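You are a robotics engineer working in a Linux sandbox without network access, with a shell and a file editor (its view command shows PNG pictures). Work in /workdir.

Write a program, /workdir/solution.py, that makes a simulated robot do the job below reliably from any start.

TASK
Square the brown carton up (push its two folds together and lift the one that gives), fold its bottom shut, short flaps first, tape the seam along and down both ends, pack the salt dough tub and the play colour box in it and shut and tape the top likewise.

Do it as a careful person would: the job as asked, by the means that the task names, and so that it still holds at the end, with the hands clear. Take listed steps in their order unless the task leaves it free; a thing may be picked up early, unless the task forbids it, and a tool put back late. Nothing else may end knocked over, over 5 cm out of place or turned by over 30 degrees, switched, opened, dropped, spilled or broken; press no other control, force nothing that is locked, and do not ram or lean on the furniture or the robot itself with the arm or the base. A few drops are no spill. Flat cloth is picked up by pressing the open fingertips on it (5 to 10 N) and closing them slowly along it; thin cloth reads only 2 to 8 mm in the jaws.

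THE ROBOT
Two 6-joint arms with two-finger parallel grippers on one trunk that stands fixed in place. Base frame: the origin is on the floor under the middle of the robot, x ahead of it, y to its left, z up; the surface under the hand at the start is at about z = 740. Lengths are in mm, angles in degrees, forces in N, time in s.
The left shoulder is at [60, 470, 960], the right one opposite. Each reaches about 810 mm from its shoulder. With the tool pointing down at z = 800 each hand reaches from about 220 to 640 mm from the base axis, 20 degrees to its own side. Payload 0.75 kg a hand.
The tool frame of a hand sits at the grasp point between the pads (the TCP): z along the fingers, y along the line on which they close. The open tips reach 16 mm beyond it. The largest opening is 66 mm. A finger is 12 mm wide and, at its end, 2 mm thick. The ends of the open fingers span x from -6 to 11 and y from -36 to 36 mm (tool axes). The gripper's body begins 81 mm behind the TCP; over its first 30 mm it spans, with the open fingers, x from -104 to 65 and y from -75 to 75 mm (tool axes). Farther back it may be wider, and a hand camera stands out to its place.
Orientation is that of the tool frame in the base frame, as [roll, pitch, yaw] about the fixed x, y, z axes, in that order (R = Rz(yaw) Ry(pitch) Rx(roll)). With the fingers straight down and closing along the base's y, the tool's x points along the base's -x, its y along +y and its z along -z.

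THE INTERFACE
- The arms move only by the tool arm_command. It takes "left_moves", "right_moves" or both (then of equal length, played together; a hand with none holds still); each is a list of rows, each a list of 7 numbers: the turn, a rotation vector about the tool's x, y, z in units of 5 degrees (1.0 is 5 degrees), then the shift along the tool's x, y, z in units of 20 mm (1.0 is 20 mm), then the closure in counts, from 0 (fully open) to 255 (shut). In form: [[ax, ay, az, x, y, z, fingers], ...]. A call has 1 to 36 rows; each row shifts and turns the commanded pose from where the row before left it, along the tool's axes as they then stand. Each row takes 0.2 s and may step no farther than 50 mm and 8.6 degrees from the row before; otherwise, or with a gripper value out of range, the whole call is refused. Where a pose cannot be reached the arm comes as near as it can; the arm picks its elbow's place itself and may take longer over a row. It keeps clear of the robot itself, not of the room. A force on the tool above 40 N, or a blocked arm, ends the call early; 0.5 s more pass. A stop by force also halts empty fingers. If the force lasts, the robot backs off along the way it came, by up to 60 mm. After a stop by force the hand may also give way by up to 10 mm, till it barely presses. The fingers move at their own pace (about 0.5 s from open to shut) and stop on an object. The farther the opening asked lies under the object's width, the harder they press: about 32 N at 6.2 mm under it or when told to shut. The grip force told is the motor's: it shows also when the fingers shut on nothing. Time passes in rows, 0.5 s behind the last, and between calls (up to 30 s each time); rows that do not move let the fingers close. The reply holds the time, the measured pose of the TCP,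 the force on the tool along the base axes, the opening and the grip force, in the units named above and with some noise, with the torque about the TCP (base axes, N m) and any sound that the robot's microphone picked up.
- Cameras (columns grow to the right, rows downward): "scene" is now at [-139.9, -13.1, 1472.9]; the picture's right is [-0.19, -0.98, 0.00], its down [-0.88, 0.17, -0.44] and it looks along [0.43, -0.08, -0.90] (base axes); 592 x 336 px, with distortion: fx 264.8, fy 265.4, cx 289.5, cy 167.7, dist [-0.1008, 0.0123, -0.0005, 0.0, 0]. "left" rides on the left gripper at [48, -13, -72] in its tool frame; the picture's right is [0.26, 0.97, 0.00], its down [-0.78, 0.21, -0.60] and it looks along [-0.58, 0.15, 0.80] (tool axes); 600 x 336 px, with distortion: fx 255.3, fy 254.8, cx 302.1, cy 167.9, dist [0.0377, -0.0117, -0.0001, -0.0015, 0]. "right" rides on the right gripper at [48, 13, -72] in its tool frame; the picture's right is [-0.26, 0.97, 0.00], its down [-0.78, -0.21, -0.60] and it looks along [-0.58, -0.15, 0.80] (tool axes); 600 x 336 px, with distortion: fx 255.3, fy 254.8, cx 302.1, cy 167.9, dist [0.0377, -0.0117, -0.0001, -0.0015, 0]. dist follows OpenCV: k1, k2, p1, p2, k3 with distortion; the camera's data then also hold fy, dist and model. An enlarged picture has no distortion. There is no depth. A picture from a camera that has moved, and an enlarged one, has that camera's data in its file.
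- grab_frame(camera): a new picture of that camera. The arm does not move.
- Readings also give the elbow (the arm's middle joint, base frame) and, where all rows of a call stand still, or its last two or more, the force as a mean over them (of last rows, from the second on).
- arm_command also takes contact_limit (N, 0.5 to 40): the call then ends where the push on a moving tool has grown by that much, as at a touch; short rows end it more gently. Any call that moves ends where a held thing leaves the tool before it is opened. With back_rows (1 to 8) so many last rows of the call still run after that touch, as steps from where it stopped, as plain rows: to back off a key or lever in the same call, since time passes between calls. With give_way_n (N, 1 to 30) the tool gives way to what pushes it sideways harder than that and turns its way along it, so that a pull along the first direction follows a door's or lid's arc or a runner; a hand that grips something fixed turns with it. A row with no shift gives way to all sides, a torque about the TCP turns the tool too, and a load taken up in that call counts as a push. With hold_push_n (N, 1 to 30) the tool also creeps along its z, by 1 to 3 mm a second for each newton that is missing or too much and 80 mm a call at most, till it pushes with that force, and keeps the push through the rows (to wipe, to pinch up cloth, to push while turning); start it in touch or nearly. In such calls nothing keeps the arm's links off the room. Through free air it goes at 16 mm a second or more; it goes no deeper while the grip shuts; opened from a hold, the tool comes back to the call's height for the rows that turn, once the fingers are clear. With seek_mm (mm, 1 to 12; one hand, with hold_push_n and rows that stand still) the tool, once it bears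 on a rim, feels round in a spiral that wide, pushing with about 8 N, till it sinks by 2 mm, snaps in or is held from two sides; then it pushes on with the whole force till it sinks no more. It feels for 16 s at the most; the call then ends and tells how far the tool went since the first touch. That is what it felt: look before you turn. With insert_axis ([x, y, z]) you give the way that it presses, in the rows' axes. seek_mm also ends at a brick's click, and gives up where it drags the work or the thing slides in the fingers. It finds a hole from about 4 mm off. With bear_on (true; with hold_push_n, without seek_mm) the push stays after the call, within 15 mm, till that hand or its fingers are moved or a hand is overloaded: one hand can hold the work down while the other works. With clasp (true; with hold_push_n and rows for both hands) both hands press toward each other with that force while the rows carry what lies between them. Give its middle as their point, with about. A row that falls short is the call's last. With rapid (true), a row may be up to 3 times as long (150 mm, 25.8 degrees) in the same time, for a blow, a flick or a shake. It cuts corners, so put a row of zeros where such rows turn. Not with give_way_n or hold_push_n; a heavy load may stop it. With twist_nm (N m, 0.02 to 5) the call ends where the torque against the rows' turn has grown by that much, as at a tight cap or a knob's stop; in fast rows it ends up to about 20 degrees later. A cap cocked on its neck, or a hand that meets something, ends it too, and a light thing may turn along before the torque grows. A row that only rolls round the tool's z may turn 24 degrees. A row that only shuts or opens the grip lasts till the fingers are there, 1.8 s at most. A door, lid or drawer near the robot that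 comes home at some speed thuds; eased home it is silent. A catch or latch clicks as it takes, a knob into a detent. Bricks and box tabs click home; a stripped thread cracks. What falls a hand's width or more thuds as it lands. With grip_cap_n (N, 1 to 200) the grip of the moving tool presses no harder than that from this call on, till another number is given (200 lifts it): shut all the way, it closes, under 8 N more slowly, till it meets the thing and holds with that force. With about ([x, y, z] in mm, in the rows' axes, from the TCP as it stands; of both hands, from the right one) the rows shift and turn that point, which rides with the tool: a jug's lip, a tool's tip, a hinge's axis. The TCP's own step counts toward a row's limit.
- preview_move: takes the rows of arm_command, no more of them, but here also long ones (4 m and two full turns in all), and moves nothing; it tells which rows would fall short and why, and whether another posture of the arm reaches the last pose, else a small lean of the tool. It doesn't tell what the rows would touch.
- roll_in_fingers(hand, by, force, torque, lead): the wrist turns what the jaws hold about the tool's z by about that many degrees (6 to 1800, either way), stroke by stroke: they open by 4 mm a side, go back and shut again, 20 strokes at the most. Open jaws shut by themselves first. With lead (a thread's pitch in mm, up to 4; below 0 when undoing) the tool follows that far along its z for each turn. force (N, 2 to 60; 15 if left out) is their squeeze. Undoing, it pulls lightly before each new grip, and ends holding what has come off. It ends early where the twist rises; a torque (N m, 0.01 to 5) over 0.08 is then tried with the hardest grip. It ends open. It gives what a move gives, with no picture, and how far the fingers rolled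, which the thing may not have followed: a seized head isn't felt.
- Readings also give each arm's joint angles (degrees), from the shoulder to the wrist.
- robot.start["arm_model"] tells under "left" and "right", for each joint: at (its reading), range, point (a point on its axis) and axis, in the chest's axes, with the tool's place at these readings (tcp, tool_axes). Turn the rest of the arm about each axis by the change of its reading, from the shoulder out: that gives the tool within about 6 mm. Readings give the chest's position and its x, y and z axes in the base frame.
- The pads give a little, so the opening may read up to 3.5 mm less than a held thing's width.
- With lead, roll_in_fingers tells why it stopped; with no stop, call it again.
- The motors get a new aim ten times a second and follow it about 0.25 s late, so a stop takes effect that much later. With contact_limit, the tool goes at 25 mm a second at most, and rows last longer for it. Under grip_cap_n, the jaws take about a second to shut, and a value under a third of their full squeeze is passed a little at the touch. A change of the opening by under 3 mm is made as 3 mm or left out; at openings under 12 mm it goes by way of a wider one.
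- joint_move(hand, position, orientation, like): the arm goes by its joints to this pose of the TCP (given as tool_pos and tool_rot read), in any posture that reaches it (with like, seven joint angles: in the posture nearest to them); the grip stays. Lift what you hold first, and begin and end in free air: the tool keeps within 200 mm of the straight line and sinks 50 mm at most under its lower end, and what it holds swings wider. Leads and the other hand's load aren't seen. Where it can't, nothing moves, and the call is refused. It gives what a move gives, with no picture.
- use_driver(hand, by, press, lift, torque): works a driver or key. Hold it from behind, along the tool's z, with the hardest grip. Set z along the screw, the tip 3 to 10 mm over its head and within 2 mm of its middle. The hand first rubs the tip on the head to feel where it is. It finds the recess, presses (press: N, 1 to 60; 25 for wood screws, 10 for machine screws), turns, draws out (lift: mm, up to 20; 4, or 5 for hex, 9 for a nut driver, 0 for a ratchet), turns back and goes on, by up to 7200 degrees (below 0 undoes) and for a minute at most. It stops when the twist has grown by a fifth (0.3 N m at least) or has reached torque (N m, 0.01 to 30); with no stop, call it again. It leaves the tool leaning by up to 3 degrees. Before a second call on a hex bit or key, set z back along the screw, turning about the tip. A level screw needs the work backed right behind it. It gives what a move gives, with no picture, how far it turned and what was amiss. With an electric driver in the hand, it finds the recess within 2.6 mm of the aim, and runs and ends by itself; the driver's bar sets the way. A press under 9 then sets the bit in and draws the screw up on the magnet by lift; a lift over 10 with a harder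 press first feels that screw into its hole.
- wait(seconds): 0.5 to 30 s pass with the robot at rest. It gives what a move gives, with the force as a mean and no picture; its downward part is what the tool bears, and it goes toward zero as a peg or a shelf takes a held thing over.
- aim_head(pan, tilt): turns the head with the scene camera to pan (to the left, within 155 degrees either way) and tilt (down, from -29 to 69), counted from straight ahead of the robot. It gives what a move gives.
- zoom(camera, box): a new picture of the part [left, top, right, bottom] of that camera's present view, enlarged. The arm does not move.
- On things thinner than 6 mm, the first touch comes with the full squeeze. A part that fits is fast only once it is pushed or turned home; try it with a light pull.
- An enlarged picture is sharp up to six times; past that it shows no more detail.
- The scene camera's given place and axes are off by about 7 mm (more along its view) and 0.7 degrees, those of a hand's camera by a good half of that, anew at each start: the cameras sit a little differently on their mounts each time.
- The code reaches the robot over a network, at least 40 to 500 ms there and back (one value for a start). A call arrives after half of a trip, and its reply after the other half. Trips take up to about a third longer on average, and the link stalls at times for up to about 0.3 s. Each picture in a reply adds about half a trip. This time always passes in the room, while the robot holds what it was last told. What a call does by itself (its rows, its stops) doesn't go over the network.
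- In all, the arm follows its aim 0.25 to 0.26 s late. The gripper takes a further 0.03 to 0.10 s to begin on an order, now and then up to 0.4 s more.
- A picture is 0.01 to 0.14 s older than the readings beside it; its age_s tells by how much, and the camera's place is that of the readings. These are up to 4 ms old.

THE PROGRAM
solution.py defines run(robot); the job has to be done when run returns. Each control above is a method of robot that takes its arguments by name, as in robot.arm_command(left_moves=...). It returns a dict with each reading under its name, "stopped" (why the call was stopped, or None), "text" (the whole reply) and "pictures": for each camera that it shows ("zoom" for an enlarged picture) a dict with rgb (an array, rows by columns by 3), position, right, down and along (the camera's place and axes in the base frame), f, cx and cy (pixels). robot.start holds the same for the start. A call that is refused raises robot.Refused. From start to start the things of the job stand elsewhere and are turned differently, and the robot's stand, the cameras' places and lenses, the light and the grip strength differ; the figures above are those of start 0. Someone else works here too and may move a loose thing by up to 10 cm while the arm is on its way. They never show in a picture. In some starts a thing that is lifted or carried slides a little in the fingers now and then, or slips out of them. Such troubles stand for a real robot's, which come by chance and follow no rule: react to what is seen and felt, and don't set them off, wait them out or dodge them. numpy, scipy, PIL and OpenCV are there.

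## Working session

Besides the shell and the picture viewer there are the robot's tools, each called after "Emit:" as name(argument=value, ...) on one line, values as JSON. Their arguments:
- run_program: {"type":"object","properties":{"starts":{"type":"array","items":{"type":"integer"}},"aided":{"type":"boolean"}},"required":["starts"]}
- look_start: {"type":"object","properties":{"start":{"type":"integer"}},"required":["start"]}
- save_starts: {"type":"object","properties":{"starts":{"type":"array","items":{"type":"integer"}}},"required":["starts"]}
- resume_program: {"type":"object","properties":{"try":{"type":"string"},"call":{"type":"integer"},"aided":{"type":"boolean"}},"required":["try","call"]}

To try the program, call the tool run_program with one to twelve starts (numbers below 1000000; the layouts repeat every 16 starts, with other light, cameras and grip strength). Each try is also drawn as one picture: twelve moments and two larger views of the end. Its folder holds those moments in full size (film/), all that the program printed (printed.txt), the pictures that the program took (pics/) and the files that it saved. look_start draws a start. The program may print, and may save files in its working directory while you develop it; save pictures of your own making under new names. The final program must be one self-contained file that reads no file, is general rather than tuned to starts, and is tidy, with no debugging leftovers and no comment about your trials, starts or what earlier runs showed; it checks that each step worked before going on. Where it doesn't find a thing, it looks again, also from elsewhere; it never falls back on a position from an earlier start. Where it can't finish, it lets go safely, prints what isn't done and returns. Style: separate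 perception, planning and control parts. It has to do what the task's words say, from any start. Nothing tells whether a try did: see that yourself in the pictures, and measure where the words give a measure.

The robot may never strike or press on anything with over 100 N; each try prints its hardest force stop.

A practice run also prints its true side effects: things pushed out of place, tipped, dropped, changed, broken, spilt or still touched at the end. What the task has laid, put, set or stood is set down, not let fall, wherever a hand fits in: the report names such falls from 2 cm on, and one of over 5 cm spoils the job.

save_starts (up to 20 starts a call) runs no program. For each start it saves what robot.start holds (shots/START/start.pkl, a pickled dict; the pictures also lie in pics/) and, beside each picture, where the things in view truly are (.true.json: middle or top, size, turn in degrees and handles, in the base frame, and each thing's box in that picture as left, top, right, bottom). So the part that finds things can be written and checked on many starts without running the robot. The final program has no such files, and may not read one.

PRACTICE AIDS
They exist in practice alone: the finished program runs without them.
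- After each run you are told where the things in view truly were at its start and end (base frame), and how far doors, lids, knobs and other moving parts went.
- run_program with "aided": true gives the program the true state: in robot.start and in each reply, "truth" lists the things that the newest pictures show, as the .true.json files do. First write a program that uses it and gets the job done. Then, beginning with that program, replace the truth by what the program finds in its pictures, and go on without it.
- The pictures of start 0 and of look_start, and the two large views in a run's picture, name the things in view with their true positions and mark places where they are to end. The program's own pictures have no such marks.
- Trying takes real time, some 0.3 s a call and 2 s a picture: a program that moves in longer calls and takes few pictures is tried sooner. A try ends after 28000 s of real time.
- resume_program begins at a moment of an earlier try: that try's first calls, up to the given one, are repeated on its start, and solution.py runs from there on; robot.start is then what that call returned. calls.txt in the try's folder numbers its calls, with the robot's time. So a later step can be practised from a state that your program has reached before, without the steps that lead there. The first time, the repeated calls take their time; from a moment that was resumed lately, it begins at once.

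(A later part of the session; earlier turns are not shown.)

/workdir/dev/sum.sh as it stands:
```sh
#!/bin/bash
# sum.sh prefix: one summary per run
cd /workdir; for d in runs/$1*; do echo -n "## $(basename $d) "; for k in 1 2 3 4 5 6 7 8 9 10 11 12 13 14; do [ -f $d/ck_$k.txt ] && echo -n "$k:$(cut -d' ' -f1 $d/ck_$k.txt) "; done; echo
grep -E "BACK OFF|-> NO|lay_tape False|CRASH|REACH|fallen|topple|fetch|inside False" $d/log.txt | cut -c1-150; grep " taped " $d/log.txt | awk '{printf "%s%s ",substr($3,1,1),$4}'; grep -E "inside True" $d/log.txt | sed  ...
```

Emit:
run_program(starts=[111,112,113,114,115,116,117,118,121], aided=true)

```text
start 111: the program ran to its end; ended at 1009 s after 641 calls; force stops 0; side effects: none; picture: runs/143_start111/film.png
truly, at the start (base frame, mm): salt dough tub middle [492.0, 74.0, 771.0], turned 126.0 degrees; brown carton inside top [471.0, -100.0, 813.0], turned -101.0 degrees; play colour box middle [373.0, 150.0, 765.0], turned -126.0 degrees; brown carton back bottom flap middle [404.0, -230.0, 751.0], turned to 0.0 degrees (shut 90.0, open 0.0); brown carton front bottom flap middle [430.0, -93.0, 742.0], turned to 0.0 degrees (shut 90.0, open 0.0); brown carton left bottom flap middle [439.0, -64.0, 748.0], turned to 0.0 degrees (shut 90.0, open 0.0); brown carton back wall middle [486.0, -246.0, 751.0], turned to 178.0 degrees (shut 90.0, open 0.0); brown carton left wall middle [518.0, -79.0, 748.0], turned to 2.0 degrees (shut 90.0, open 0.0); brown carton back top flap middle [568.0, -262.0, 751.0], turned to 0.0 degrees (shut 90.0, open 0.0); red tape gun middle [473.0, -427.0, 769.0], turned 20.0 degrees; noodle die middle [378.0, 350.0, 747.0], turned 90.0 degrees; brown carton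 front top flap middle [595.0, -124.0, 742.0], turned to 0.0 degrees (shut 90.0, open 0.0); brown carton left top flap middle [597.0, -94.0, 748.0], turned to 0.0 degrees (shut 90.0, open 0.0)
truly, at the end (base frame, mm): brown carton middle [415.0, -63.0, 790.0], turned -46.0 degrees; noodle die middle [378.0, 350.0, 747.0], turned 90.0 degrees; star die middle [388.0, 440.0, 747.0], turned 90.0 degrees; red tape gun middle [475.0, -421.0, 769.0], turned 19.0 degrees; pin cap middle [473.0, 350.0, 749.0], turned 90.0 degrees; brown carton right top flap middle [410.0, -163.0, 834.0], turned to 90.0 degrees (shut 90.0, open 0.0); brown carton back top flap middle [341.0, -141.0, 838.0], turned to 90.2 degrees (shut 90.0, open 0.0); lever knob middle [483.0, 440.0, 757.0], turned 90.0 degrees; brown carton back wall middle [315.0, -166.0, 790.0], turned to 92.4 degrees (shut 90.0, open 0.0); brown carton right wall middle [435.0, -188.0, 790.0], turned to 87.6 degrees (shut 90.0, open 0.0); press piston middle [578.0, 345.0, 777.0], turned 90.0 degrees; press barrel middle [588.0, 435.0, 775.0], turned 90.0 degrees; brown carton front top flap middle [390.0, -87.0, 838.0], turned to 90.3 degrees (shut 90.0, open 0.0); brown carton left top flap middle [321.0, -65.0, 834.0], turned to 90.0 degrees (shut 90.0, open 0.0); press stand middle [535.0, 565.0, 837.0], turned -90.0 degrees; brown carton left wall middle [295.0, -40.0, 790.0], turned to 87.6 degrees (shut 90.0, open 0.0)
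truly, parts that move: brown carton back bottom flap turns from 90 (shut) to 0 (open) degrees: 0 at the start, -10.5 to 90.4 on the way, 90 at the end; brown carton front bottom flap turns from 90 (shut) to 0 (open) degrees: 0 at the start, -1.5 to 90.4 on the way, 90 at the end; brown carton left bottom flap turns from 90 (shut) to 0 (open) degrees: 0 at the start, -1 to 98.6 on the way, 89.7 at the end; brown carton back wall turns from 90 (shut) to 0 (open) degrees: 178 at the start, 45 to 178 on the way, 92.4 at the end; brown carton left wall turns from 90 (shut) to 0 (open) degrees: 2 at the start, 2 to 135 on the way, 87.6 at the end; brown carton back top flap turns from 90 (shut) to 0 (open) degrees: 0 at the start, -1.2 to 90.4 on the way, 90.2 at the end; brown carton front top flap turns from 90 (shut) to 0 (open) degrees: 0 at the start, -1.5 to 90.3 on the way, 90.3 at the end; brown carton left top flap turns from 90 (shut) to 0 (open) degrees: 0 at the start, -3.3 to 95 on the way, 90 at the end

start 112: the program ran to its end; ended at 1283 s after 700 calls; force stops 0; side effects: none; picture: runs/143_start112/film.png
truly, at the start (base frame, mm): brown carton middle [472.0, -96.0, 742.0], turned -92.0 degrees; salt dough tub middle [300.0, 73.0, 771.0], turned 142.0 degrees; brown carton inside top [430.0, -94.0, 813.0], turned -92.0 degrees; play colour box middle [466.0, 128.0, 765.0], turned -179.0 degrees; brown carton back bottom flap middle [384.0, -233.0, 751.0], turned to 0.0 degrees (shut 90.0, open 0.0); brown carton back wall middle [468.0, -235.0, 751.0], turned to 178.0 degrees (shut 90.0, open 0.0); brown carton front bottom flap middle [388.0, -93.0, 742.0], turned to 0.0 degrees (shut 90.0, open 0.0); brown carton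 left bottom flap middle [393.0, -63.0, 748.0], turned to 0.0 degrees (shut 90.0, open 0.0); brown carton left wall middle [473.0, -66.0, 748.0], turned to 2.0 degrees (shut 90.0, open 0.0); brown carton back top flap middle [551.0, -238.0, 751.0], turned to 0.0 degrees (shut 90.0, open 0.0); brown carton front top flap middle [555.0, -98.0, 742.0], turned to 0.0 degrees (shut 90.0, open 0.0); brown carton left top flap middle [552.0, -68.0, 748.0], turned to 0.0 degrees (shut 90.0, open 0.0); red tape gun middle [436.0, -430.0, 769.0], turned 5.0 degrees; noodle die middle [328.0, 350.0, 747.0], turned 90.0 degrees; pin cap middle [423.0, 350.0, 749.0], turned 90.0 degrees; carton leaflet middle [723.0, -116.0, 873.0], turned -91.0 degrees
truly, at the end (base frame, mm): brown carton middle [404.0, -64.0, 790.0], turned -50.0 degrees; noodle die middle [328.0, 350.0, 747.0], turned 90.0 degrees; red tape gun middle [431.0, -434.0, 769.0], turned 3.0 degrees; pin cap middle [423.0, 350.0, 749.0], turned 90.0 degrees; star die middle [338.0, 440.0, 747.0], turned 90.0 degrees; lever knob middle [433.0, 440.0, 757.0], turned 90.0 degrees; brown carton right top flap middle [392.0, -164.0, 834.0], turned to 90.1 degrees (shut 90.0, open 0.0); press piston middle [528.0, 345.0, 777.0], turned 90.0 degrees; brown carton right wall middle [416.0, -191.0, 790.0], turned to 87.8 degrees (shut 90.0, open 0.0); brown carton back top flap middle [325.0, -138.0, 838.0], turned to 90.1 degrees (shut 90.0, open 0.0); press barrel middle [538.0, 435.0, 775.0], turned 90.0 degrees; brown carton back wall middle [297.0, -161.0, 790.0], turned to 92.2 degrees (shut 90.0, open 0.0); brown carton front top flap middle [376.0, -88.0, 838.0], turned to 90.3 degrees (shut 90.0, open 0.0);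 press stand middle [485.0, 565.0, 837.0], turned -90.0 degrees; brown carton left top flap middle [309.0, -62.0, 834.0], turned to 90.0 degrees (shut 90.0, open 0.0); brown carton left wall middle [284.0, -35.0, 790.0], turned to 87.8 degrees (shut 90.0, open 0.0)
truly, parts that move: brown carton back bottom flap turns from 90 (shut) to 0 (open) degrees: 0 at the start, -10.7 to 90.3 on the way, 90 at the end; brown carton back wall turns from 90 (shut) to 0 (open) degrees: 178 at the start, 45 to 178 on the way, 92.2 at the end; brown carton front bottom flap turns from 90 (shut) to 0 (open) degrees: 0 at the start, -1.7 to 90.4 on the way, 90 at the end; brown carton left bottom flap turns from 90 (shut) to 0 (open) degrees: 0 at the start, -1.8 to 98.1 on the way, 89.7 at the end; brown carton left wall turns from 90 (shut) to 0 (open) degrees: 2 at the start, 2 to 135 on the way, 87.8 at the end; brown carton back top flap turns from 90 (shut) to 0 (open) degrees: 0 at the start, -1.9 to 90.4 on the way, 90.1 at the end; brown carton front top flap turns from 90 (shut) to 0 (open) degrees: 0 at the start, -2.4 to 90.4 on the way, 90.3 at the end; brown carton left top flap turns from 90 (shut) to 0 (open) degrees: 0 at the start, -0.5 to 93.3 on the way, 90 at the end

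start 113: the program ran to its end; ended at 959 s after 610 calls; force stops 0; side effects: none; picture: runs/143_start113/film.png
truly, at the start (base frame, mm): brown carton middle [351.0, -128.0, 742.0], turned -100.0 degrees; salt dough tub middle [336.0, 49.0, 771.0], turned 167.0 degrees; brown carton inside top [309.0, -121.0, 813.0], turned -100.0 degrees; play colour box middle [486.0, 142.0, 765.0], turned 160.0 degrees; brown carton back top flap middle [409.0, -281.0, 751.0], turned to 0.0 degrees (shut 90.0, open 0.0); red tape gun middle [416.0, -473.0, 769.0], turned 14.0 degrees; brown carton back wall middle [326.0, -266.0, 751.0], turned to 178.0 degrees (shut 90.0, open 0.0); carton leaflet middle [599.0, -149.0, 873.0], turned -92.0 degrees; pin cap middle [373.0, 300.0, 749.0], turned 90.0 degrees; noodle die middle [278.0, 300.0, 747.0], turned 90.0 degrees; brown carton front top flap middle [433.0, -143.0, 742.0], turned to 0.0 degrees (shut 90.0, open 0.0); press piston middle [478.0, 295.0, 777.0], turned 90.0 degrees; brown carton left bottom flap middle [277.0, -85.0, 748.0], turned to 0.0 degrees (shut 90.0, open 0.0); brown carton left top flap middle [435.0, -113.0, 748.0], turned to 0.0 degrees (shut 90.0, open 0.0); brown carton back bottom flap middle [244.0, -251.0, 751.0], turned to 0.0 degrees (shut 90.0, open 0.0); brown carton left wall middle [356.0, -99.0, 748.0], turned to 2.0 degrees (shut 90.0, open 0.0)
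truly, at the end (base frame, mm): brown carton middle [374.0, -60.0, 790.0], turned -46.0 degrees; lever knob middle [383.0, 390.0, 757.0], turned 90.0 degrees; red tape gun middle [418.0, -467.0, 769.0], turned 13.0 degrees; pin cap middle [373.0, 300.0, 749.0], turned 90.0 degrees; star die middle [288.0, 390.0, 747.0], turned 90.0 degrees; noodle die middle [278.0, 300.0, 747.0], turned 90.0 degrees; press piston middle [478.0, 295.0, 777.0], turned 90.0 degrees; press barrel middle [488.0, 385.0, 775.0], turned 90.0 degrees; brown carton right top flap middle [369.0, -160.0, 834.0], turned to 90.0 degrees (shut 90.0, open 0.0); brown carton right wall middle [394.0, -185.0, 790.0], turned to 87.7 degrees (shut 90.0, open 0.0); press stand middle [436.0, 515.0, 837.0], turned -90.0 degrees; brown carton back top flap middle [300.0, -138.0, 838.0], turned to 90.1 degrees (shut 90.0, open 0.0); brown carton back wall middle [274.0, -163.0, 790.0], turned to 92.3 degrees (shut 90.0, open 0.0); brown carton front top flap middle [348.0, -84.0, 838.0], turned to 90.3 degrees (shut 90.0, open 0.0); pivot pin middle [393.0, 645.0, 780.0], turned 90.0 degrees; brown carton left top flap middle [279.0, -63.0, 834.0], turned to 90.0 degrees (shut 90.0, open 0.0)
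truly, parts that move: brown carton back top flap turns from 90 (shut) to 0 (open) degrees: 0 at the start, -2.4 to 90.4 on the way, 90.1 at the end; brown carton back wall turns from 90 (shut) to 0 (open) degrees: 178 at the start, 45 to 178 on the way, 92.3 at the end; brown carton front top flap turns from 90 (shut) to 0 (open) degrees: 0 at the start, -2.1 to 90.4 on the way, 90.3 at the end; brown carton left bottom flap turns from 90 (shut) to 0 (open) degrees: 0 at the start, -1.4 to 101.3 on the way, 89.7 at the end; brown carton left top flap turns from 90 (shut) to 0 (open) degrees: 0 at the start, -0.9 to 91.6 on the way, 90 at the end; brown carton back bottom flap turns from 90 (shut) to 0 (open) degrees: 0 at the start, -10.9 to 90.4 on the way, 90 at the end; brown carton left wall turns from 90 (shut) to 0 (open) degrees: 2 at the start, 2 to 135 on the way, 87.7 at the end; brown carton front bottom flap turns from 90 (shut) to 0 (open) degrees: 0 at the start, -0.9 to 90.4 on the way, 90 at the end

start 114: the program ran to its end; ended at 992 s after 597 calls; force stops 0; side effects: none; picture: runs/143_start114/film.png
truly, at the start (base frame, mm): brown carton middle [456.0, -76.0, 742.0], turned -106.0 degrees; salt dough tub middle [374.0, 152.0, 771.0], turned -129.0 degrees; brown carton inside top [416.0, -64.0, 813.0], turned -106.0 degrees; play colour box middle [578.0, 175.0, 765.0], turned 20.0 degrees; brown carton back bottom flap middle [337.0, -187.0, 751.0], turned to 0.0 degrees (shut 90.0, open 0.0); brown carton front bottom flap middle [376.0, -52.0, 742.0], turned to 0.0 degrees (shut 90.0, open 0.0); brown carton left bottom flap middle [388.0, -25.0, 748.0], turned to 0.0 degrees (shut 90.0, open 0.0);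 brown carton back wall middle [417.0, -210.0, 751.0], turned to 178.0 degrees (shut 90.0, open 0.0); brown carton left wall middle [465.0, -47.0, 748.0], turned to 2.0 degrees (shut 90.0, open 0.0); noodle die middle [378.0, 400.0, 747.0], turned 90.0 degrees; pin cap middle [473.0, 400.0, 749.0], turned 90.0 degrees; brown carton back top flap middle [498.0, -234.0, 751.0], turned to 0.0 degrees (shut 90.0, open 0.0); brown carton left top flap middle [541.0, -69.0, 748.0], turned to 0.0 degrees (shut 90.0, open 0.0); brown carton front top flap middle [537.0, -99.0, 742.0], turned to 0.0 degrees (shut 90.0, open 0.0); press piston middle [578.0, 395.0, 777.0], turned 90.0 degrees; star die middle [388.0, 490.0, 747.0], turned 90.0 degrees
truly, at the end (base frame, mm): brown carton middle [419.0, -72.0, 790.0], turned -49.0 degrees; noodle die middle [378.0, 400.0, 747.0], turned 90.0 degrees; pin cap middle [473.0, 400.0, 749.0], turned 90.0 degrees; brown carton right top flap middle [409.0, -172.0, 834.0], turned to 90.2 degrees (shut 90.0, open 0.0); star die middle [388.0, 490.0, 747.0], turned 90.0 degrees; brown carton back top flap middle [341.0, -147.0, 838.0], turned to 90.2 degrees (shut 90.0, open 0.0); brown carton right wall middle [434.0, -198.0, 790.0], turned to 87.8 degrees (shut 90.0, open 0.0); brown carton back wall middle [314.0, -170.0, 790.0], turned to 92.2 degrees (shut 90.0, open 0.0); lever knob middle [483.0, 490.0, 757.0], turned 90.0 degrees; red tape gun middle [536.0, -355.0, 769.0], turned 5.0 degrees; press piston middle [578.0, 395.0, 777.0], turned 90.0 degrees; brown carton front top flap middle [392.0, -95.0, 838.0], turned to 90.3 degrees (shut 90.0, open 0.0); press barrel middle [588.0, 485.0, 775.0], turned 90.0 degrees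; brown carton left top flap middle [324.0, -70.0, 834.0], turned to 90.0 degrees (shut 90.0, open 0.0); brown carton left wall middle [300.0, -44.0, 790.0], turned to 87.8 degrees (shut 90.0, open 0.0); press stand middle [535.0, 615.0, 837.0], turned -90.0 degrees
truly, parts that move: brown carton back bottom flap turns from 90 (shut) to 0 (open) degrees: 0 at the start, -6.2 to 90.4 on the way, 90 at the end; brown carton front bottom flap turns from 90 (shut) to 0 (open) degrees: 0 at the start, -3.4 to 90.4 on the way, 90 at the end; brown carton left bottom flap turns from 90 (shut) to 0 (open) degrees: 0 at the start, -0.5 to 100 on the way, 89.7 at the end; brown carton back wall turns from 90 (shut) to 0 (open) degrees: 178 at the start, 45 to 178 on the way, 92.2 at the end; brown carton left wall turns from 90 (shut) to 0 (open) degrees: 2 at the start, 2 to 135 on the way, 87.8 at the end; brown carton back top flap turns from 90 (shut) to 0 (open) degrees: 0 at the start, -1 to 90.3 on the way, 90.2 at the end; brown carton left top flap turns from 90 (shut) to 0 (open) degrees: 0 at the start, -1.2 to 95.9 on the way, 90 at the end; brown carton front top flap turns from 90 (shut) to 0 (open) degrees: 0 at the start, -1.8 to 90.4 on the way, 90.3 at the end

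start 115: the program ran to its end; ended at 1144 s after 601 calls; force stops 0; side effects: none; picture: runs/143_start115/film.png
truly, at the start (base frame, mm): brown carton middle [466.0, -113.0, 742.0], turned -77.0 degrees; salt dough tub middle [433.0, 96.0, 771.0], turned 100.0 degrees; brown carton inside top [425.0, -122.0, 813.0], turned -77.0 degrees; play colour box middle [479.0, 200.0, 765.0], turned 19.0 degrees; pin cap middle [423.0, 350.0, 749.0], turned 90.0 degrees; noodle die middle [328.0, 350.0, 747.0], turned 90.0 degrees; brown carton left bottom flap middle [381.0, -102.0, 748.0], turned to 0.0 degrees (shut 90.0, open 0.0); brown carton front bottom flap middle [384.0, -132.0, 742.0], turned to 0.0 degrees (shut 90.0, open 0.0); press piston middle [528.0, 345.0, 777.0], turned 90.0 degrees; brown carton back bottom flap middle [416.0, -268.0, 751.0], turned to 0.0 degrees (shut 90.0, open 0.0); brown carton left wall middle [459.0, -83.0, 748.0], turned to 2.0 degrees (shut 90.0, open 0.0); brown carton back wall middle [498.0, -249.0, 751.0], turned to 178.0 degrees (shut 90.0, open 0.0); lever knob middle [433.0, 440.0, 757.0], turned 90.0 degrees; star die middle [338.0, 440.0, 747.0], turned 90.0 degrees; brown carton left top flap middle [537.0, -65.0, 748.0], turned to 0.0 degrees (shut 90.0, open 0.0); press barrel middle [538.0, 435.0, 775.0], turned 90.0 degrees
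truly, at the end (base frame, mm): brown carton middle [400.0, -66.0, 790.0], turned -50.0 degrees; noodle die middle [328.0, 350.0, 747.0], turned 90.0 degrees; pin cap middle [423.0, 350.0, 749.0], turned 90.0 degrees; star die middle [338.0, 440.0, 747.0], turned 90.0 degrees; red tape gun middle [458.0, -441.0, 769.0], turned -8.0 degrees; lever knob middle [433.0, 440.0, 757.0], turned 90.0 degrees; brown carton right top flap middle [388.0, -166.0, 834.0], turned to 90.2 degrees (shut 90.0, open 0.0); press piston middle [528.0, 345.0, 777.0], turned 90.0 degrees; brown carton back top flap middle [321.0, -140.0, 838.0], turned to 90.0 degrees (shut 90.0, open 0.0); brown carton right wall middle [412.0, -193.0, 790.0], turned to 87.7 degrees (shut 90.0, open 0.0); brown carton back wall middle [293.0, -162.0, 790.0], turned to 92.3 degrees (shut 90.0, open 0.0); press barrel middle [538.0, 435.0, 775.0], turned 90.0 degrees; brown carton front top flap middle [373.0, -89.0, 838.0], turned to 90.3 degrees (shut 90.0, open 0.0); press stand middle [486.0, 565.0, 837.0], turned -90.0 degrees; brown carton left top flap middle [305.0, -63.0, 834.0], turned to 90.0 degrees (shut 90.0, open 0.0); pivot pin middle [443.0, 695.0, 780.0], turned 90.0 degrees
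truly, parts that move: brown carton left bottom flap turns from 90 (shut) to 0 (open) degrees: 0 at the start, -0.6 to 98.9 on the way, 89.7 at the end; brown carton front bottom flap turns from 90 (shut) to 0 (open) degrees: 0 at the start, -1.5 to 90.4 on the way, 90 at the end; brown carton back bottom flap turns from 90 (shut) to 0 (open) degrees: 0 at the start, -11 to 90.4 on the way, 90 at the end; brown carton left wall turns from 90 (shut) to 0 (open) degrees: 2 at the start, 2 to 135 on the way, 87.7 at the end; brown carton back wall turns from 90 (shut) to 0 (open) degrees: 178 at the start, 45 to 178 on the way, 92.3 at the end; brown carton left top flap turns from 90 (shut) to 0 (open) degrees: 0 at the start, -1.5 to 95 on the way, 90 at the end; brown carton front top flap turns from 90 (shut) to 0 (open) degrees: 0 at the start, -1.7 to 90.4 on the way, 90.3 at the end; brown carton back top flap turns from 90 (shut) to 0 (open) degrees: 0 at the start, -2.9 to 90.4 on the way, 90 at the end

start 116: the program ran to its end; ended at 1174 s after 601 calls; force stops 0; side effects: none; picture: runs/143_start116/film.png
truly, at the start (base frame, mm): brown carton middle [405.0, 51.0, 742.0], turned -97.0 degrees; salt dough tub middle [414.0, 315.0, 771.0], turned 116.0 degrees; brown carton inside top [363.0, 56.0, 813.0], turned -97.0 degrees; play colour box middle [372.0, 217.0, 765.0], turned -7.0 degrees; brown carton back bottom flap middle [304.0, -77.0, 751.0], turned to 0.0 degrees (shut 90.0, open 0.0); brown carton back wall middle [387.0, -88.0, 751.0], turned to 178.0 degrees (shut 90.0, open 0.0); brown carton front bottom flap middle [322.0, 61.0, 742.0], turned to 0.0 degrees (shut 90.0, open 0.0); brown carton left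 bottom flap middle [330.0, 91.0, 748.0], turned to 0.0 degrees (shut 90.0, open 0.0); brown carton left wall middle [409.0, 81.0, 748.0], turned to 2.0 degrees (shut 90.0, open 0.0); brown carton back top flap middle [471.0, -99.0, 751.0], turned to 0.0 degrees (shut 90.0, open 0.0); brown carton front top flap middle [488.0, 40.0, 742.0], turned to 0.0 degrees (shut 90.0, open 0.0); brown carton left top flap middle [488.0, 70.0, 748.0], turned to 0.0 degrees (shut 90.0, open 0.0); press piston middle [478.0, 445.0, 777.0], turned 90.0 degrees; pin cap middle [373.0, 450.0, 749.0], turned 90.0 degrees; carton leaflet middle [625.0, -40.0, 873.0], turned -101.0 degrees; noodle die middle [278.0, 450.0, 747.0], turned 90.0 degrees
truly, at the end (base frame, mm): brown carton middle [400.0, -73.0, 790.0], turned -48.0 degrees; pin cap middle [373.0, 450.0, 749.0], turned 90.0 degrees; noodle die middle [278.0, 450.0, 747.0], turned 90.0 degrees; red tape gun middle [468.0, -368.0, 769.0], turned -1.0 degrees; press piston middle [478.0, 445.0, 777.0], turned 90.0 degrees; brown carton right top flap middle [392.0, -171.0, 834.0], turned to 90.0 degrees (shut 90.0, open 0.0); brown carton back top flap middle [321.0, -147.0, 838.0], turned to 90.1 degrees (shut 90.0, open 0.0); brown carton right wall middle [416.0, -197.0, 790.0], turned to 89.2 degrees (shut 90.0, open 0.0); brown carton back wall middle [295.0, -171.0, 790.0], turned to 90.8 degrees (shut 90.0, open 0.0); lever knob middle [383.0, 540.0, 757.0], turned 90.0 degrees; star die middle [288.0, 540.0, 747.0], turned 90.0 degrees; press barrel middle [488.0, 535.0, 775.0], turned 90.0 degrees; brown carton front top flap middle [373.0, -97.0, 838.0], turned to 90.3 degrees (shut 90.0, open 0.0); brown carton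 left top flap middle [303.0, -73.0, 834.0], turned to 90.0 degrees (shut 90.0, open 0.0); press stand middle [436.0, 665.0, 837.0], turned -90.0 degrees; dough press leaflet middle [697.0, 475.0, 873.0], turned -90.0 degrees
truly, parts that move: brown carton back bottom flap turns from 90 (shut) to 0 (open) degrees: 0 at the start, -11.5 to 90.4 on the way, 90 at the end; brown carton back wall turns from 90 (shut) to 0 (open) degrees: 178 at the start, 45 to 178 on the way, 90.8 at the end; brown carton front bottom flap turns from 90 (shut) to 0 (open) degrees: 0 at the start, -1.3 to 90.4 on the way, 90 at the end; brown carton left bottom flap turns from 90 (shut) to 0 (open) degrees: 0 at the start, -0.3 to 92.1 on the way, 89.7 at the end; brown carton left wall turns from 90 (shut) to 0 (open) degrees: 2 at the start, 2 to 135 on the way, 89.2 at the end; brown carton back top flap turns from 90 (shut) to 0 (open) degrees: 0 at the start, -1.6 to 90.4 on the way, 90.1 at the end; brown carton front top flap turns from 90 (shut) to 0 (open) degrees: 0 at the start, -2.3 to 90.3 on the way, 90.3 at the end; brown carton left top flap turns from 90 (shut) to 0 (open) degrees: 0 at the start, -0.8 to 93.9 on the way, 90 at the end

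start 117: the program ran to its end; ended at 933 s after 600 calls; force stops 0; side effects: none; picture: runs/143_start117/film.png
truly, at the start (base frame, mm): brown carton middle [506.0, -174.0, 742.0], turned -85.0 degrees; salt dough tub middle [336.0, -3.0, 771.0], turned 124.0 degrees; brown carton inside top [464.0, -178.0, 813.0], turned -85.0 degrees; play colour box middle [523.0, 153.0, 765.0], turned -84.0 degrees; brown carton back bottom flap middle [435.0, -322.0, 751.0], turned to 0.0 degrees (shut 90.0, open 0.0); brown carton back wall middle [519.0, -314.0, 751.0], turned to 178.0 degrees (shut 90.0, open 0.0); brown carton left bottom flap middle [423.0, -152.0, 748.0], turned to 0.0 degrees (shut 90.0, open 0.0); noodle die middle [328.0, 300.0, 747.0], turned 90.0 degrees; brown carton front bottom flap middle [422.0, -182.0, 742.0], turned to 0.0 degrees (shut 90.0, open 0.0); pin cap middle [423.0, 300.0, 749.0], turned 90.0 degrees; brown carton left wall middle [503.0, -144.0, 748.0], turned to 2.0 degrees (shut 90.0, open 0.0); brown carton back top flap middle [602.0, -306.0, 751.0], turned to 0.0 degrees (shut 90.0, open 0.0); press piston middle [528.0, 295.0, 777.0], turned 90.0 degrees; red tape gun middle [487.0, -513.0, 769.0], turned -3.0 degrees; brown carton left top flap middle [582.0, -137.0, 748.0], turned to 0.0 degrees (shut 90.0, open 0.0); brown carton front top flap middle [589.0, -166.0, 742.0], turned to 0.0 degrees (shut 90.0, open 0.0)
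truly, at the end (base frame, mm): brown carton middle [399.0, -69.0, 790.0], turned -48.0 degrees; noodle die middle [328.0, 300.0, 747.0], turned 90.0 degrees; star die middle [338.0, 390.0, 747.0], turned 90.0 degrees; lever knob middle [433.0, 390.0, 757.0], turned 90.0 degrees; pin cap middle [423.0, 300.0, 749.0], turned 90.0 degrees; brown carton right top flap middle [390.0, -169.0, 834.0], turned to 90.0 degrees (shut 90.0, open 0.0); brown carton back top flap middle [322.0, -144.0, 838.0], turned to 90.2 degrees (shut 90.0, open 0.0); press piston middle [528.0, 295.0, 777.0], turned 90.0 degrees; brown carton right wall middle [415.0, -195.0, 790.0], turned to 87.9 degrees (shut 90.0, open 0.0); press barrel middle [538.0, 385.0, 775.0], turned 90.0 degrees; red tape gun middle [485.0, -511.0, 769.0], turned 4.0 degrees; brown carton back wall middle [295.0, -168.0, 790.0], turned to 92.1 degrees (shut 90.0, open 0.0); press stand middle [486.0, 515.0, 837.0], turned -90.0 degrees; brown carton front top flap middle [373.0, -92.0, 838.0], turned to 90.3 degrees (shut 90.0, open 0.0); brown carton left top flap middle [304.0, -68.0, 834.0], turned to 90.0 degrees (shut 90.0, open 0.0); pivot pin middle [443.0, 645.0, 780.0], turned 90.0 degrees
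truly, parts that move: brown carton back bottom flap turns from 90 (shut) to 0 (open) degrees: 0 at the start, -10.8 to 90.3 on the way, 90 at the end; brown carton back wall turns from 90 (shut) to 0 (open) degrees: 178 at the start, 45 to 178 on the way, 92.1 at the end; brown carton left bottom flap turns from 90 (shut) to 0 (open) degrees: 0 at the start, -0.4 to 97.5 on the way, 89.7 at the end; brown carton front bottom flap turns from 90 (shut) to 0 (open) degrees: 0 at the start, -1.8 to 90.4 on the way, 90 at the end; brown carton left wall turns from 90 (shut) to 0 (open) degrees: 2 at the start, 2 to 135 on the way, 87.9 at the end; brown carton back top flap turns from 90 (shut) to 0 (open) degrees: 0 at the start, -2 to 90.4 on the way, 90.2 at the end; brown carton left top flap turns from 90 (shut) to 0 (open) degrees: 0 at the start, -0.8 to 94.3 on the way, 90 at the end; brown carton front top flap turns from 90 (shut) to 0 (open) degrees: 0 at the start, -1.7 to 90.3 on the way, 90.3 at the end

start 118: the program ran to its end; ended at 1079 s after 680 calls; force stops 0; side effects: none; picture: runs/143_start118/film.png
truly, at the start (base frame, mm): salt dough tub middle [613.0, 196.0, 771.0], turned 31.0 degrees; brown carton inside top [323.0, 9.0, 813.0], turned -81.0 degrees; play colour box middle [430.0, 217.0, 765.0], turned 10.0 degrees; brown carton back bottom flap middle [303.0, -135.0, 751.0], turned to 0.0 degrees (shut 90.0, open 0.0); brown carton front bottom flap middle [281.0, 3.0, 742.0], turned to 0.0 degrees (shut 90.0, open 0.0); brown carton back wall middle [385.0, -122.0, 751.0], turned to 178.0 degrees (shut 90.0, open 0.0); brown carton left bottom flap middle [281.0, 33.0, 748.0], turned to 0.0 degrees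 (shut 90.0, open 0.0); catch dish middle [378.0, 690.0, 751.0], turned 90.0 degrees; brown carton left wall middle [360.0, 46.0, 748.0], turned to 2.0 degrees (shut 90.0, open 0.0); pivot pin middle [493.0, 695.0, 780.0], turned 90.0 degrees; brown carton back top flap middle [468.0, -110.0, 751.0], turned to 0.0 degrees (shut 90.0, open 0.0); brown carton front top flap middle [447.0, 29.0, 742.0], turned to 0.0 degrees (shut 90.0, open 0.0); brown carton left top flap middle [439.0, 58.0, 748.0], turned to 0.0 degrees (shut 90.0, open 0.0); pin block middle [493.0, 695.0, 762.0], turned -90.0 degrees; press lever middle [506.0, 775.0, 756.0], turned -86.0 degrees; press stand middle [536.0, 565.0, 837.0], turned -90.0 degrees
truly, at the end (base frame, mm): brown carton middle [417.0, -71.0, 790.0], turned -48.0 degrees; noodle die middle [378.0, 350.0, 747.0], turned 90.0 degrees; star die middle [388.0, 440.0, 747.0], turned 90.0 degrees; pin cap middle [473.0, 350.0, 749.0], turned 90.0 degrees; brown carton right top flap middle [408.0, -171.0, 834.0], turned to 90.0 degrees (shut 90.0, open 0.0); lever knob middle [483.0, 440.0, 757.0], turned 90.0 degrees; brown carton back top flap middle [340.0, -147.0, 838.0], turned to 90.2 degrees (shut 90.0, open 0.0); brown carton back wall middle [313.0, -171.0, 790.0], turned to 92.2 degrees (shut 90.0, open 0.0); brown carton right wall middle [433.0, -196.0, 790.0], turned to 87.8 degrees (shut 90.0, open 0.0); press piston middle [578.0, 345.0, 777.0], turned 90.0 degrees; red tape gun middle [539.0, -457.0, 769.0], turned -7.0 degrees; press barrel middle [588.0, 435.0, 775.0], turned 90.0 degrees; brown carton front top flap middle [390.0, -95.0, 838.0], turned to 90.3 degrees (shut 90.0, open 0.0); brown carton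 left top flap middle [322.0, -71.0, 834.0], turned to 90.0 degrees (shut 90.0, open 0.0); press stand middle [536.0, 565.0, 837.0], turned -90.0 degrees; brown carton left wall middle [297.0, -45.0, 790.0], turned to 87.8 degrees (shut 90.0, open 0.0)
truly, parts that move: brown carton back bottom flap turns from 90 (shut) to 0 (open) degrees: 0 at the start, -10.1 to 90.4 on the way, 90 at the end; brown carton front bottom flap turns from 90 (shut) to 0 (open) degrees: 0 at the start, -1.5 to 90.4 on the way, 90 at the end; brown carton back wall turns from 90 (shut) to 0 (open) degrees: 178 at the start, 45 to 178 on the way, 92.2 at the end; brown carton left bottom flap turns from 90 (shut) to 0 (open) degrees: 0 at the start, -0.4 to 102.4 on the way, 89.7 at the end; brown carton left wall turns from 90 (shut) to 0 (open) degrees: 2 at the start, 2 to 135 on the way, 87.8 at the end; brown carton back top flap turns from 90 (shut) to 0 (open) degrees: 0 at the start, -1.6 to 90.4 on the way, 90.2 at the end; brown carton front top flap turns from 90 (shut) to 0 (open) degrees: 0 at the start, -1.5 to 90.3 on the way, 90.3 at the end; brown carton left top flap turns from 90 (shut) to 0 (open) degrees: 0 at the start, -0.9 to 96.7 on the way, 90 at the end

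start 121: the program ran to its end; ended at 652 s after 375 calls; force stops 3, the hardest at 46 N; side effects: none; picture: runs/143_start121/film.png
truly, at the start (base frame, mm): salt dough tub middle [347.0, 111.0, 771.0], turned 157.0 degrees; brown carton inside top [241.0, -89.0, 813.0], turned -88.0 degrees; play colour box middle [456.0, 36.0, 765.0], turned -143.0 degrees; press piston middle [478.0, 245.0, 777.0], turned 90.0 degrees; pin cap middle [373.0, 250.0, 749.0], turned 90.0 degrees; noodle die middle [278.0, 250.0, 747.0], turned 90.0 degrees; brown carton back top flap middle [372.0, -224.0, 751.0], turned to 0.0 degrees (shut 90.0, open 0.0); press barrel middle [488.0, 335.0, 775.0], turned 90.0 degrees; lever knob middle [383.0, 340.0, 757.0], turned 90.0 degrees; brown carton back wall middle [289.0, -227.0, 751.0], turned to 178.0 degrees (shut 90.0, open 0.0); star die middle [288.0, 340.0, 747.0], turned 90.0 degrees; brown carton left top flap middle [362.0, -54.0, 748.0], turned to 0.0 degrees (shut 90.0, open 0.0); brown carton front top flap middle [367.0, -84.0, 742.0], turned to 0.0 degrees (shut 90.0, open 0.0); brown carton back bottom flap middle [205.0, -230.0, 751.0], turned to 0.0 degrees (shut 90.0, open 0.0); brown carton left wall middle [282.0, -57.0, 748.0], turned to 2.0 degrees (shut 90.0, open 0.0); carton leaflet middle [645.0, -233.0, 873.0], turned -90.0 degrees
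truly, at the end (base frame, mm): brown carton middle [394.0, 95.0, 742.0], turned -66.0 degrees; salt dough tub middle [295.0, 196.0, 767.0], turned 100.0 degrees; brown carton inside top [356.0, 77.0, 813.0], turned -66.0 degrees; play colour box middle [530.0, 214.0, 765.0], turned 141.0 degrees; pin cap middle [372.0, 250.0, 749.0], turned 90.0 degrees; brown carton right wall middle [460.0, -52.0, 779.0], turned to 32.1 degrees (shut 90.0, open 0.0); brown carton back wall middle [443.0, -13.0, 820.0], turned to 147.9 degrees (shut 90.0, open 0.0); brown carton left wall middle [377.0, 133.0, 783.0], turned to 32.1 degrees (shut 90.0, open 0.0); noodle die middle [278.0, 250.0, 747.0], turned 90.0 degrees; brown carton right top flap middle [533.0, -18.0, 780.0], turned to 1.1 degrees (shut 90.0, open 0.0); brown carton left top flap middle [450.0, 165.0, 782.0], turned to 1.0 degrees (shut 90.0, open 0.0); brown carton right bottom flap middle [387.0, -84.0, 779.0], turned to -0.0 degrees (shut 90.0, open 0.0); brown carton back top flap middle [519.0, 21.0, 820.0], turned to -0.5 degrees (shut 90.0, open 0.0); brown carton back bottom flap middle [367.0, -48.0, 820.0], turned to 0.0 degrees (shut 90.0, open 0.0); brown carton left bottom flap middle [304.0, 100.0, 783.0], turned to 0.0 degrees (shut 90.0, open 0.0); press piston middle [477.0, 259.0, 777.0], turned 86.0 degrees
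truly, parts that move: brown carton back top flap turns from 90 (shut) to 0 (open) degrees: 0 at the start, -0.5 to 0.1 on the way, -0.5 at the end; brown carton back wall turns from 90 (shut) to 0 (open) degrees: 178 at the start, 87.2 to 178 on the way, 147.9 at the end; brown carton left top flap turns from 90 (shut) to 0 (open) degrees: 0 at the start, 0 to 1.4 on the way, 1 at the end; brown carton front top flap turns from 90 (shut) to 0 (open) degrees: 0 at the start, 0 to 1.4 on the way, 0.9 at the end; brown carton back bottom flap turns from 90 (shut) to 0 (open) degrees: 0 at the start, 0 to 0 on the way, 0 at the end; brown carton left wall turns from 90 (shut) to 0 (open) degrees: 2 at the start, 2 to 92.8 on the way, 32.1 at the end; brown carton left bottom flap turns from 90 (shut) to 0 (open) degrees: 0 at the start, 0 to 0 on the way, 0 at the end; brown carton front bottom flap turns from 90 (shut) to 0 (open) degrees: 0 at the start, 0 to 1.3 on the way, 1.1 at the end
```

```bash
cd /workdir; dev/sum.sh 143; python3 dev/sq.py 143; grep -v "see " runs/143_start121/log.txt | cut -c1-190 | head -70
```

```text
## 143_start111 1:43 2:58 3:95 4:113 5:156 6:168 7:242 8:324 9:405 10:443 11:465 12:479 13:555 14:641 
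s0.364 n0.387 f0.467 s0.016 s0.35 n0.298 f0.342 [ 52.1, -14.9, -11. ] [-11.1, -13.2, -20. ] 
## 143_start112 1:43 2:58 3:94 4:111 5:152 6:165 7:235 8:319 9:372 10:406 11:432 12:444 13:516 14:700 
   589 BACK OFF ('return_gun:2062', ('stopped in row 19 (right hand): the held thing left the tool; the commanded pose is now 
   599 fallen (array([ 429., -476.,  791.]), 126, array([ 0.3, -1. ,  0. ])) True true [ 437. -479.  789.] y126 t90 h772
   604 topple_gun true [ 500. -440.  789.] y109 t90 h772
   609 fallen (array([ 492., -443.,  791.]), 105, array([ 0.3, -1. ,  0. ])) True true [ 500. -440.  789.] y109 t90 h772
   614 topple_gun true [ 574. -424.  789.] y97 t90 h772
   619 fallen (array([ 566., -426.,  791.]), 91, array([ 0.3, -1. ,  0. ])) True true [ 574. -424.  789.] y97 t90 h772
   624 topple_gun true [ 493. -426.  789.] y99 t90 h772
   629 fallen (array([ 484., -429.,  791.]), 93, array([ 0.3, -1. ,  0. ])) True true [ 492. -426.  789.] y99 t90 h772
   634 topple_gun true [ 567. -426.  789.] y84 t90 h772
   639 fallen (array([ 558., -427.,  791.]), 78, array([ 0.3, -1. ,  0. ])) True true [ 567. -426.  789.] y84 t90 h772
   644 topple_gun true [ 489. -413.  789.] y93 t90 h772
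   649 fallen (array([ 480., -413.,  791.]), 87, array([ 0.3, -1. ,  0. ])) True true [ 488. -413.  789.] y93 t90 h772
   654 topple_gun true [ 561. -421.  789.] y75 t90 h772
   659 fallen (array([ 553., -421.,  791.]), 69, array([ 0.3, -1. ,  0. ])) True true [ 561. -420.  789.] y75 t90 h772
   664 topple_gun true [ 430. -399.  768.] y109 t179 h766
   669 fallen (array([ 419., -397.,  769.]), 108, array([ 0.,  0., -1.])) True true [ 430. -400.  767.] y109 t176 h761
   683 fetch_gun true [ 431. -434.  769.] y3 t0 h769
s0.37 n0.445 f0.407 s0.011 s0.368 n0.265 f0.347 [ 52. , -13.9, -11. ] [-13.2, -10.2, -20. ] 
## 143_start113 1:43 2:58 3:93 4:109 5:150 6:166 7:234 8:327 9:380 10:416 11:438 12:450 13:525 14:610 
   REACH right roll:2089 3
   REACH right tape_near_end:2165 6
   REACH right roll:2089 3
   REACH right tape_near_end:2165 4
s0.365 n0.313 f0.27 s0.013 s0.368 n0.117 f0.243 [ 57.9, -11.7, -11. ] [-11. , -14.2, -20. ] 
## 143_start114 1:43 2:58 3:95 4:112 5:153 6:169 7:237 8:318 9:374 10:408 11:433 12:445 13:515 14:597 
   REACH left leave_flap:1843 4
   REACH left rest:1584 4
s0.373 n0.393 f0.518 s0.019 s0.369 n0.32 f0.297 [ 53.4, -19.9, -11. ] [-10.1, -13.2, -20. ] 
## 143_start115 1:43 2:58 3:94 4:111 5:153 6:167 7:242 8:321 9:373 10:408 11:434 12:445 13:519 14:601 
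s0.323 n0.502 f0.406 s0.019 s0.329 n0.21 f0.363 [ 55.2, -17.8, -11. ] [ -8. , -15.2, -20. ] 
## 143_start116 1:43 2:58 3:76 4:91 5:133 6:148 7:228 8:314 9:369 10:405 11:432 12:444 13:517 14:601 
s0.378 n0.34 f0.281 s0.007 s0.381 n0.193 f0.225 [ 54.4, -19.8, -11. ] [ -8.3,  -9.1, -20. ] 
## 143_start117 1:43 2:58 3:92 4:109 5:151 6:166 7:239 8:321 9:371 10:406 11:431 12:442 13:516 14:600 
s0.337 n0.38 f0.56 s0.011 s0.336 n0.238 f0.384 [ 53.2, -18.9, -11. ] [-12.9, -17.2, -19. ] 
## 143_start118 1:43 2:58 3:61 4:79 5:121 6:135 7:208 8:295 9:348 10:385 11:419 12:431 13:503 14:680 
s0.337 n0.39 f0.27 s0.006 s0.342 n0.007 s0.338 n0.329 f0.281 [ 53.3, -17.9, -11. ] [-11.6,  -8.5, -20. ] 
## 143_start121 1:43 2:58 3:122 4:140 
   64 BACK OFF ('check_hold:1618', ('the salt dough tub is not in the hand',))
   306 lift_fold 44 -2 -> NO
   346 BACK OFF ('lift_fold:1713', ('stopped in row 1 (left hand): the force on the tool passed its limit at 46 N (the reading
   360 BACK OFF ('lift_fold:1713', ('stopped in row 1 (left hand): the force on the tool passed its limit at 40 N (the reading
CRASH Failed('the carton does not stay square') [('square_up', 1784), ('persist', 1502)]

143_start111 116 floor L-0.3 R-1.5 | hR 7.2 7.3 hL 0.2 0.3 0.1 FLz 9 pop 6 max 89
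143_start112 114 floor L3.0 R1.3 | hR 8.8 8.6 hL -0.0 -0.0 -0.1 FLz 6 pop 6 max 90
143_start113 112 floor L-2.7 R-2.8 | hR 8.2 8.5 hL -0.1 0.3 0.4 FLz 9 pop 6 max 88
143_start114 115 floor L3.2 R2.3 | hR 6.6 6.8 hL -0.2 -0.3 -0.2 FLz 14 pop 6 max 89
143_start115 114 floor L-2.3 R-2.0 | hR 8.4 8.8 hL -0.1 0.2 -0.2 FLz 5 pop 6 max 90
143_start116 94 floor L-1.7 R-2.0 | hR 7.7 7.8 hL -0.0 0.1 0.1 FLz 10 pop 6 max 88
143_start117 112 floor L3.7 R2.8 | hR 8.3 8.7 hL 0.3 0.1 0.2 FLz 7 pop 7 max 88
143_start118 82 floor L-0.2 R-0.4 | hR 9.4 9.5 hL -0.2 -0.1 -0.3 FLz 7 pop 6 max 90
143_start121 143 floor L-0.8 R-2.7 | hR 8.9 9.3 hL -0.1 0.1 0.0 FLz 7 pop 6 max 89
== ck 1 call 43 t=77
stations [400. -80.] [ 350. -115.] [345.  30.] edge 216.0
== ck 2 call 58 t=86
   64 BACK OFF ('check_hold:1618', ('the salt dough tub is not in the hand',))
   T back [283 -87   2] bw=178 t0
== ck 3 call 122 t=186
== ck 4 call 140 t=218
   141 fit tube [406.  -84.   -1.   -7.8] ('true', array([414., -85.,  -1.]))
   163 lift_fold 2 6.1 -> up
   180 fit tube [403.9 -50.2  -1.   42.1] ('true', array([413., -48.,   0.]))
   192 lift_fold 42 -2 -> up
   208 fit tube [401.  -33.4  -0.9  45.3] ('true', array([410., -31.,   0.]))
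   221 lift_fold 45 -2 -> up
   237 fit tube [398.2 -10.8   0.1  44.3] ('true', array([407.,  -9.,   0.]))
   249 lift_fold 44 -2 -> up
   265 fit tube [396.4  -1.    0.6  44.3] ('true', array([405.,   1.,   1.]))
   278 lift_fold 44 -2 -> up
   294 fit tube [389.   27.1   5.4  43.8] ('true', array([399.,  28.,   5.]))
   306 lift_fold 44 -2 -> NO
   310 fit tube [386.7  38.7   4.5  43.8] ('true', array([396.,  39.,   4.]))
   324 lift_fold 44 -2 -> up
   340 fit tube [396.9  94.6  24.   40.9] ('true', array([404.,  93.,  24.]))
   ! 346 lift_fold:1713 stopped in row 1 (left hand): the force on the tool passed its limit at 46 N (the readings are from after the stop); the commanded
   346 BACK OFF ('lift_fold:1713', ('stopped in row 1 (left hand): the force on the tool passed its limit at 46 N (the reading
   T back [404  94  24] bw=141 lw=39 t0
   353 fit tube [398.7  97.8  23.2  37.1] ('true', array([404.,  94.,  24.]))
   ! 360 lift_fold:1713 stopped in row 1 (left hand): the force on the tool passed its limit at 40 N (the readings are from after the stop); the commanded
   360 BACK OFF ('lift_fold:1713', ('stopped in row 1 (left hand): the force on the tool passed its limit at 40 N (the reading
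   T back [399  95  24] bw=145 lw=35 t0
   367 fit tube [394.7  97.   24.   32.8] ('true', array([399.,  95.,  24.]))
   ! 374 lift_fold:1713 stopped in row 1 (left hand): the force on the tool passed its limit at 40 N (the readings are from after the stop); the commanded
CRASH Failed('the carton does not stay square') [('square_up', 1784), ('persist', 1502)]
   T crash [394  95  24] bw=148 lw=32 t0
```

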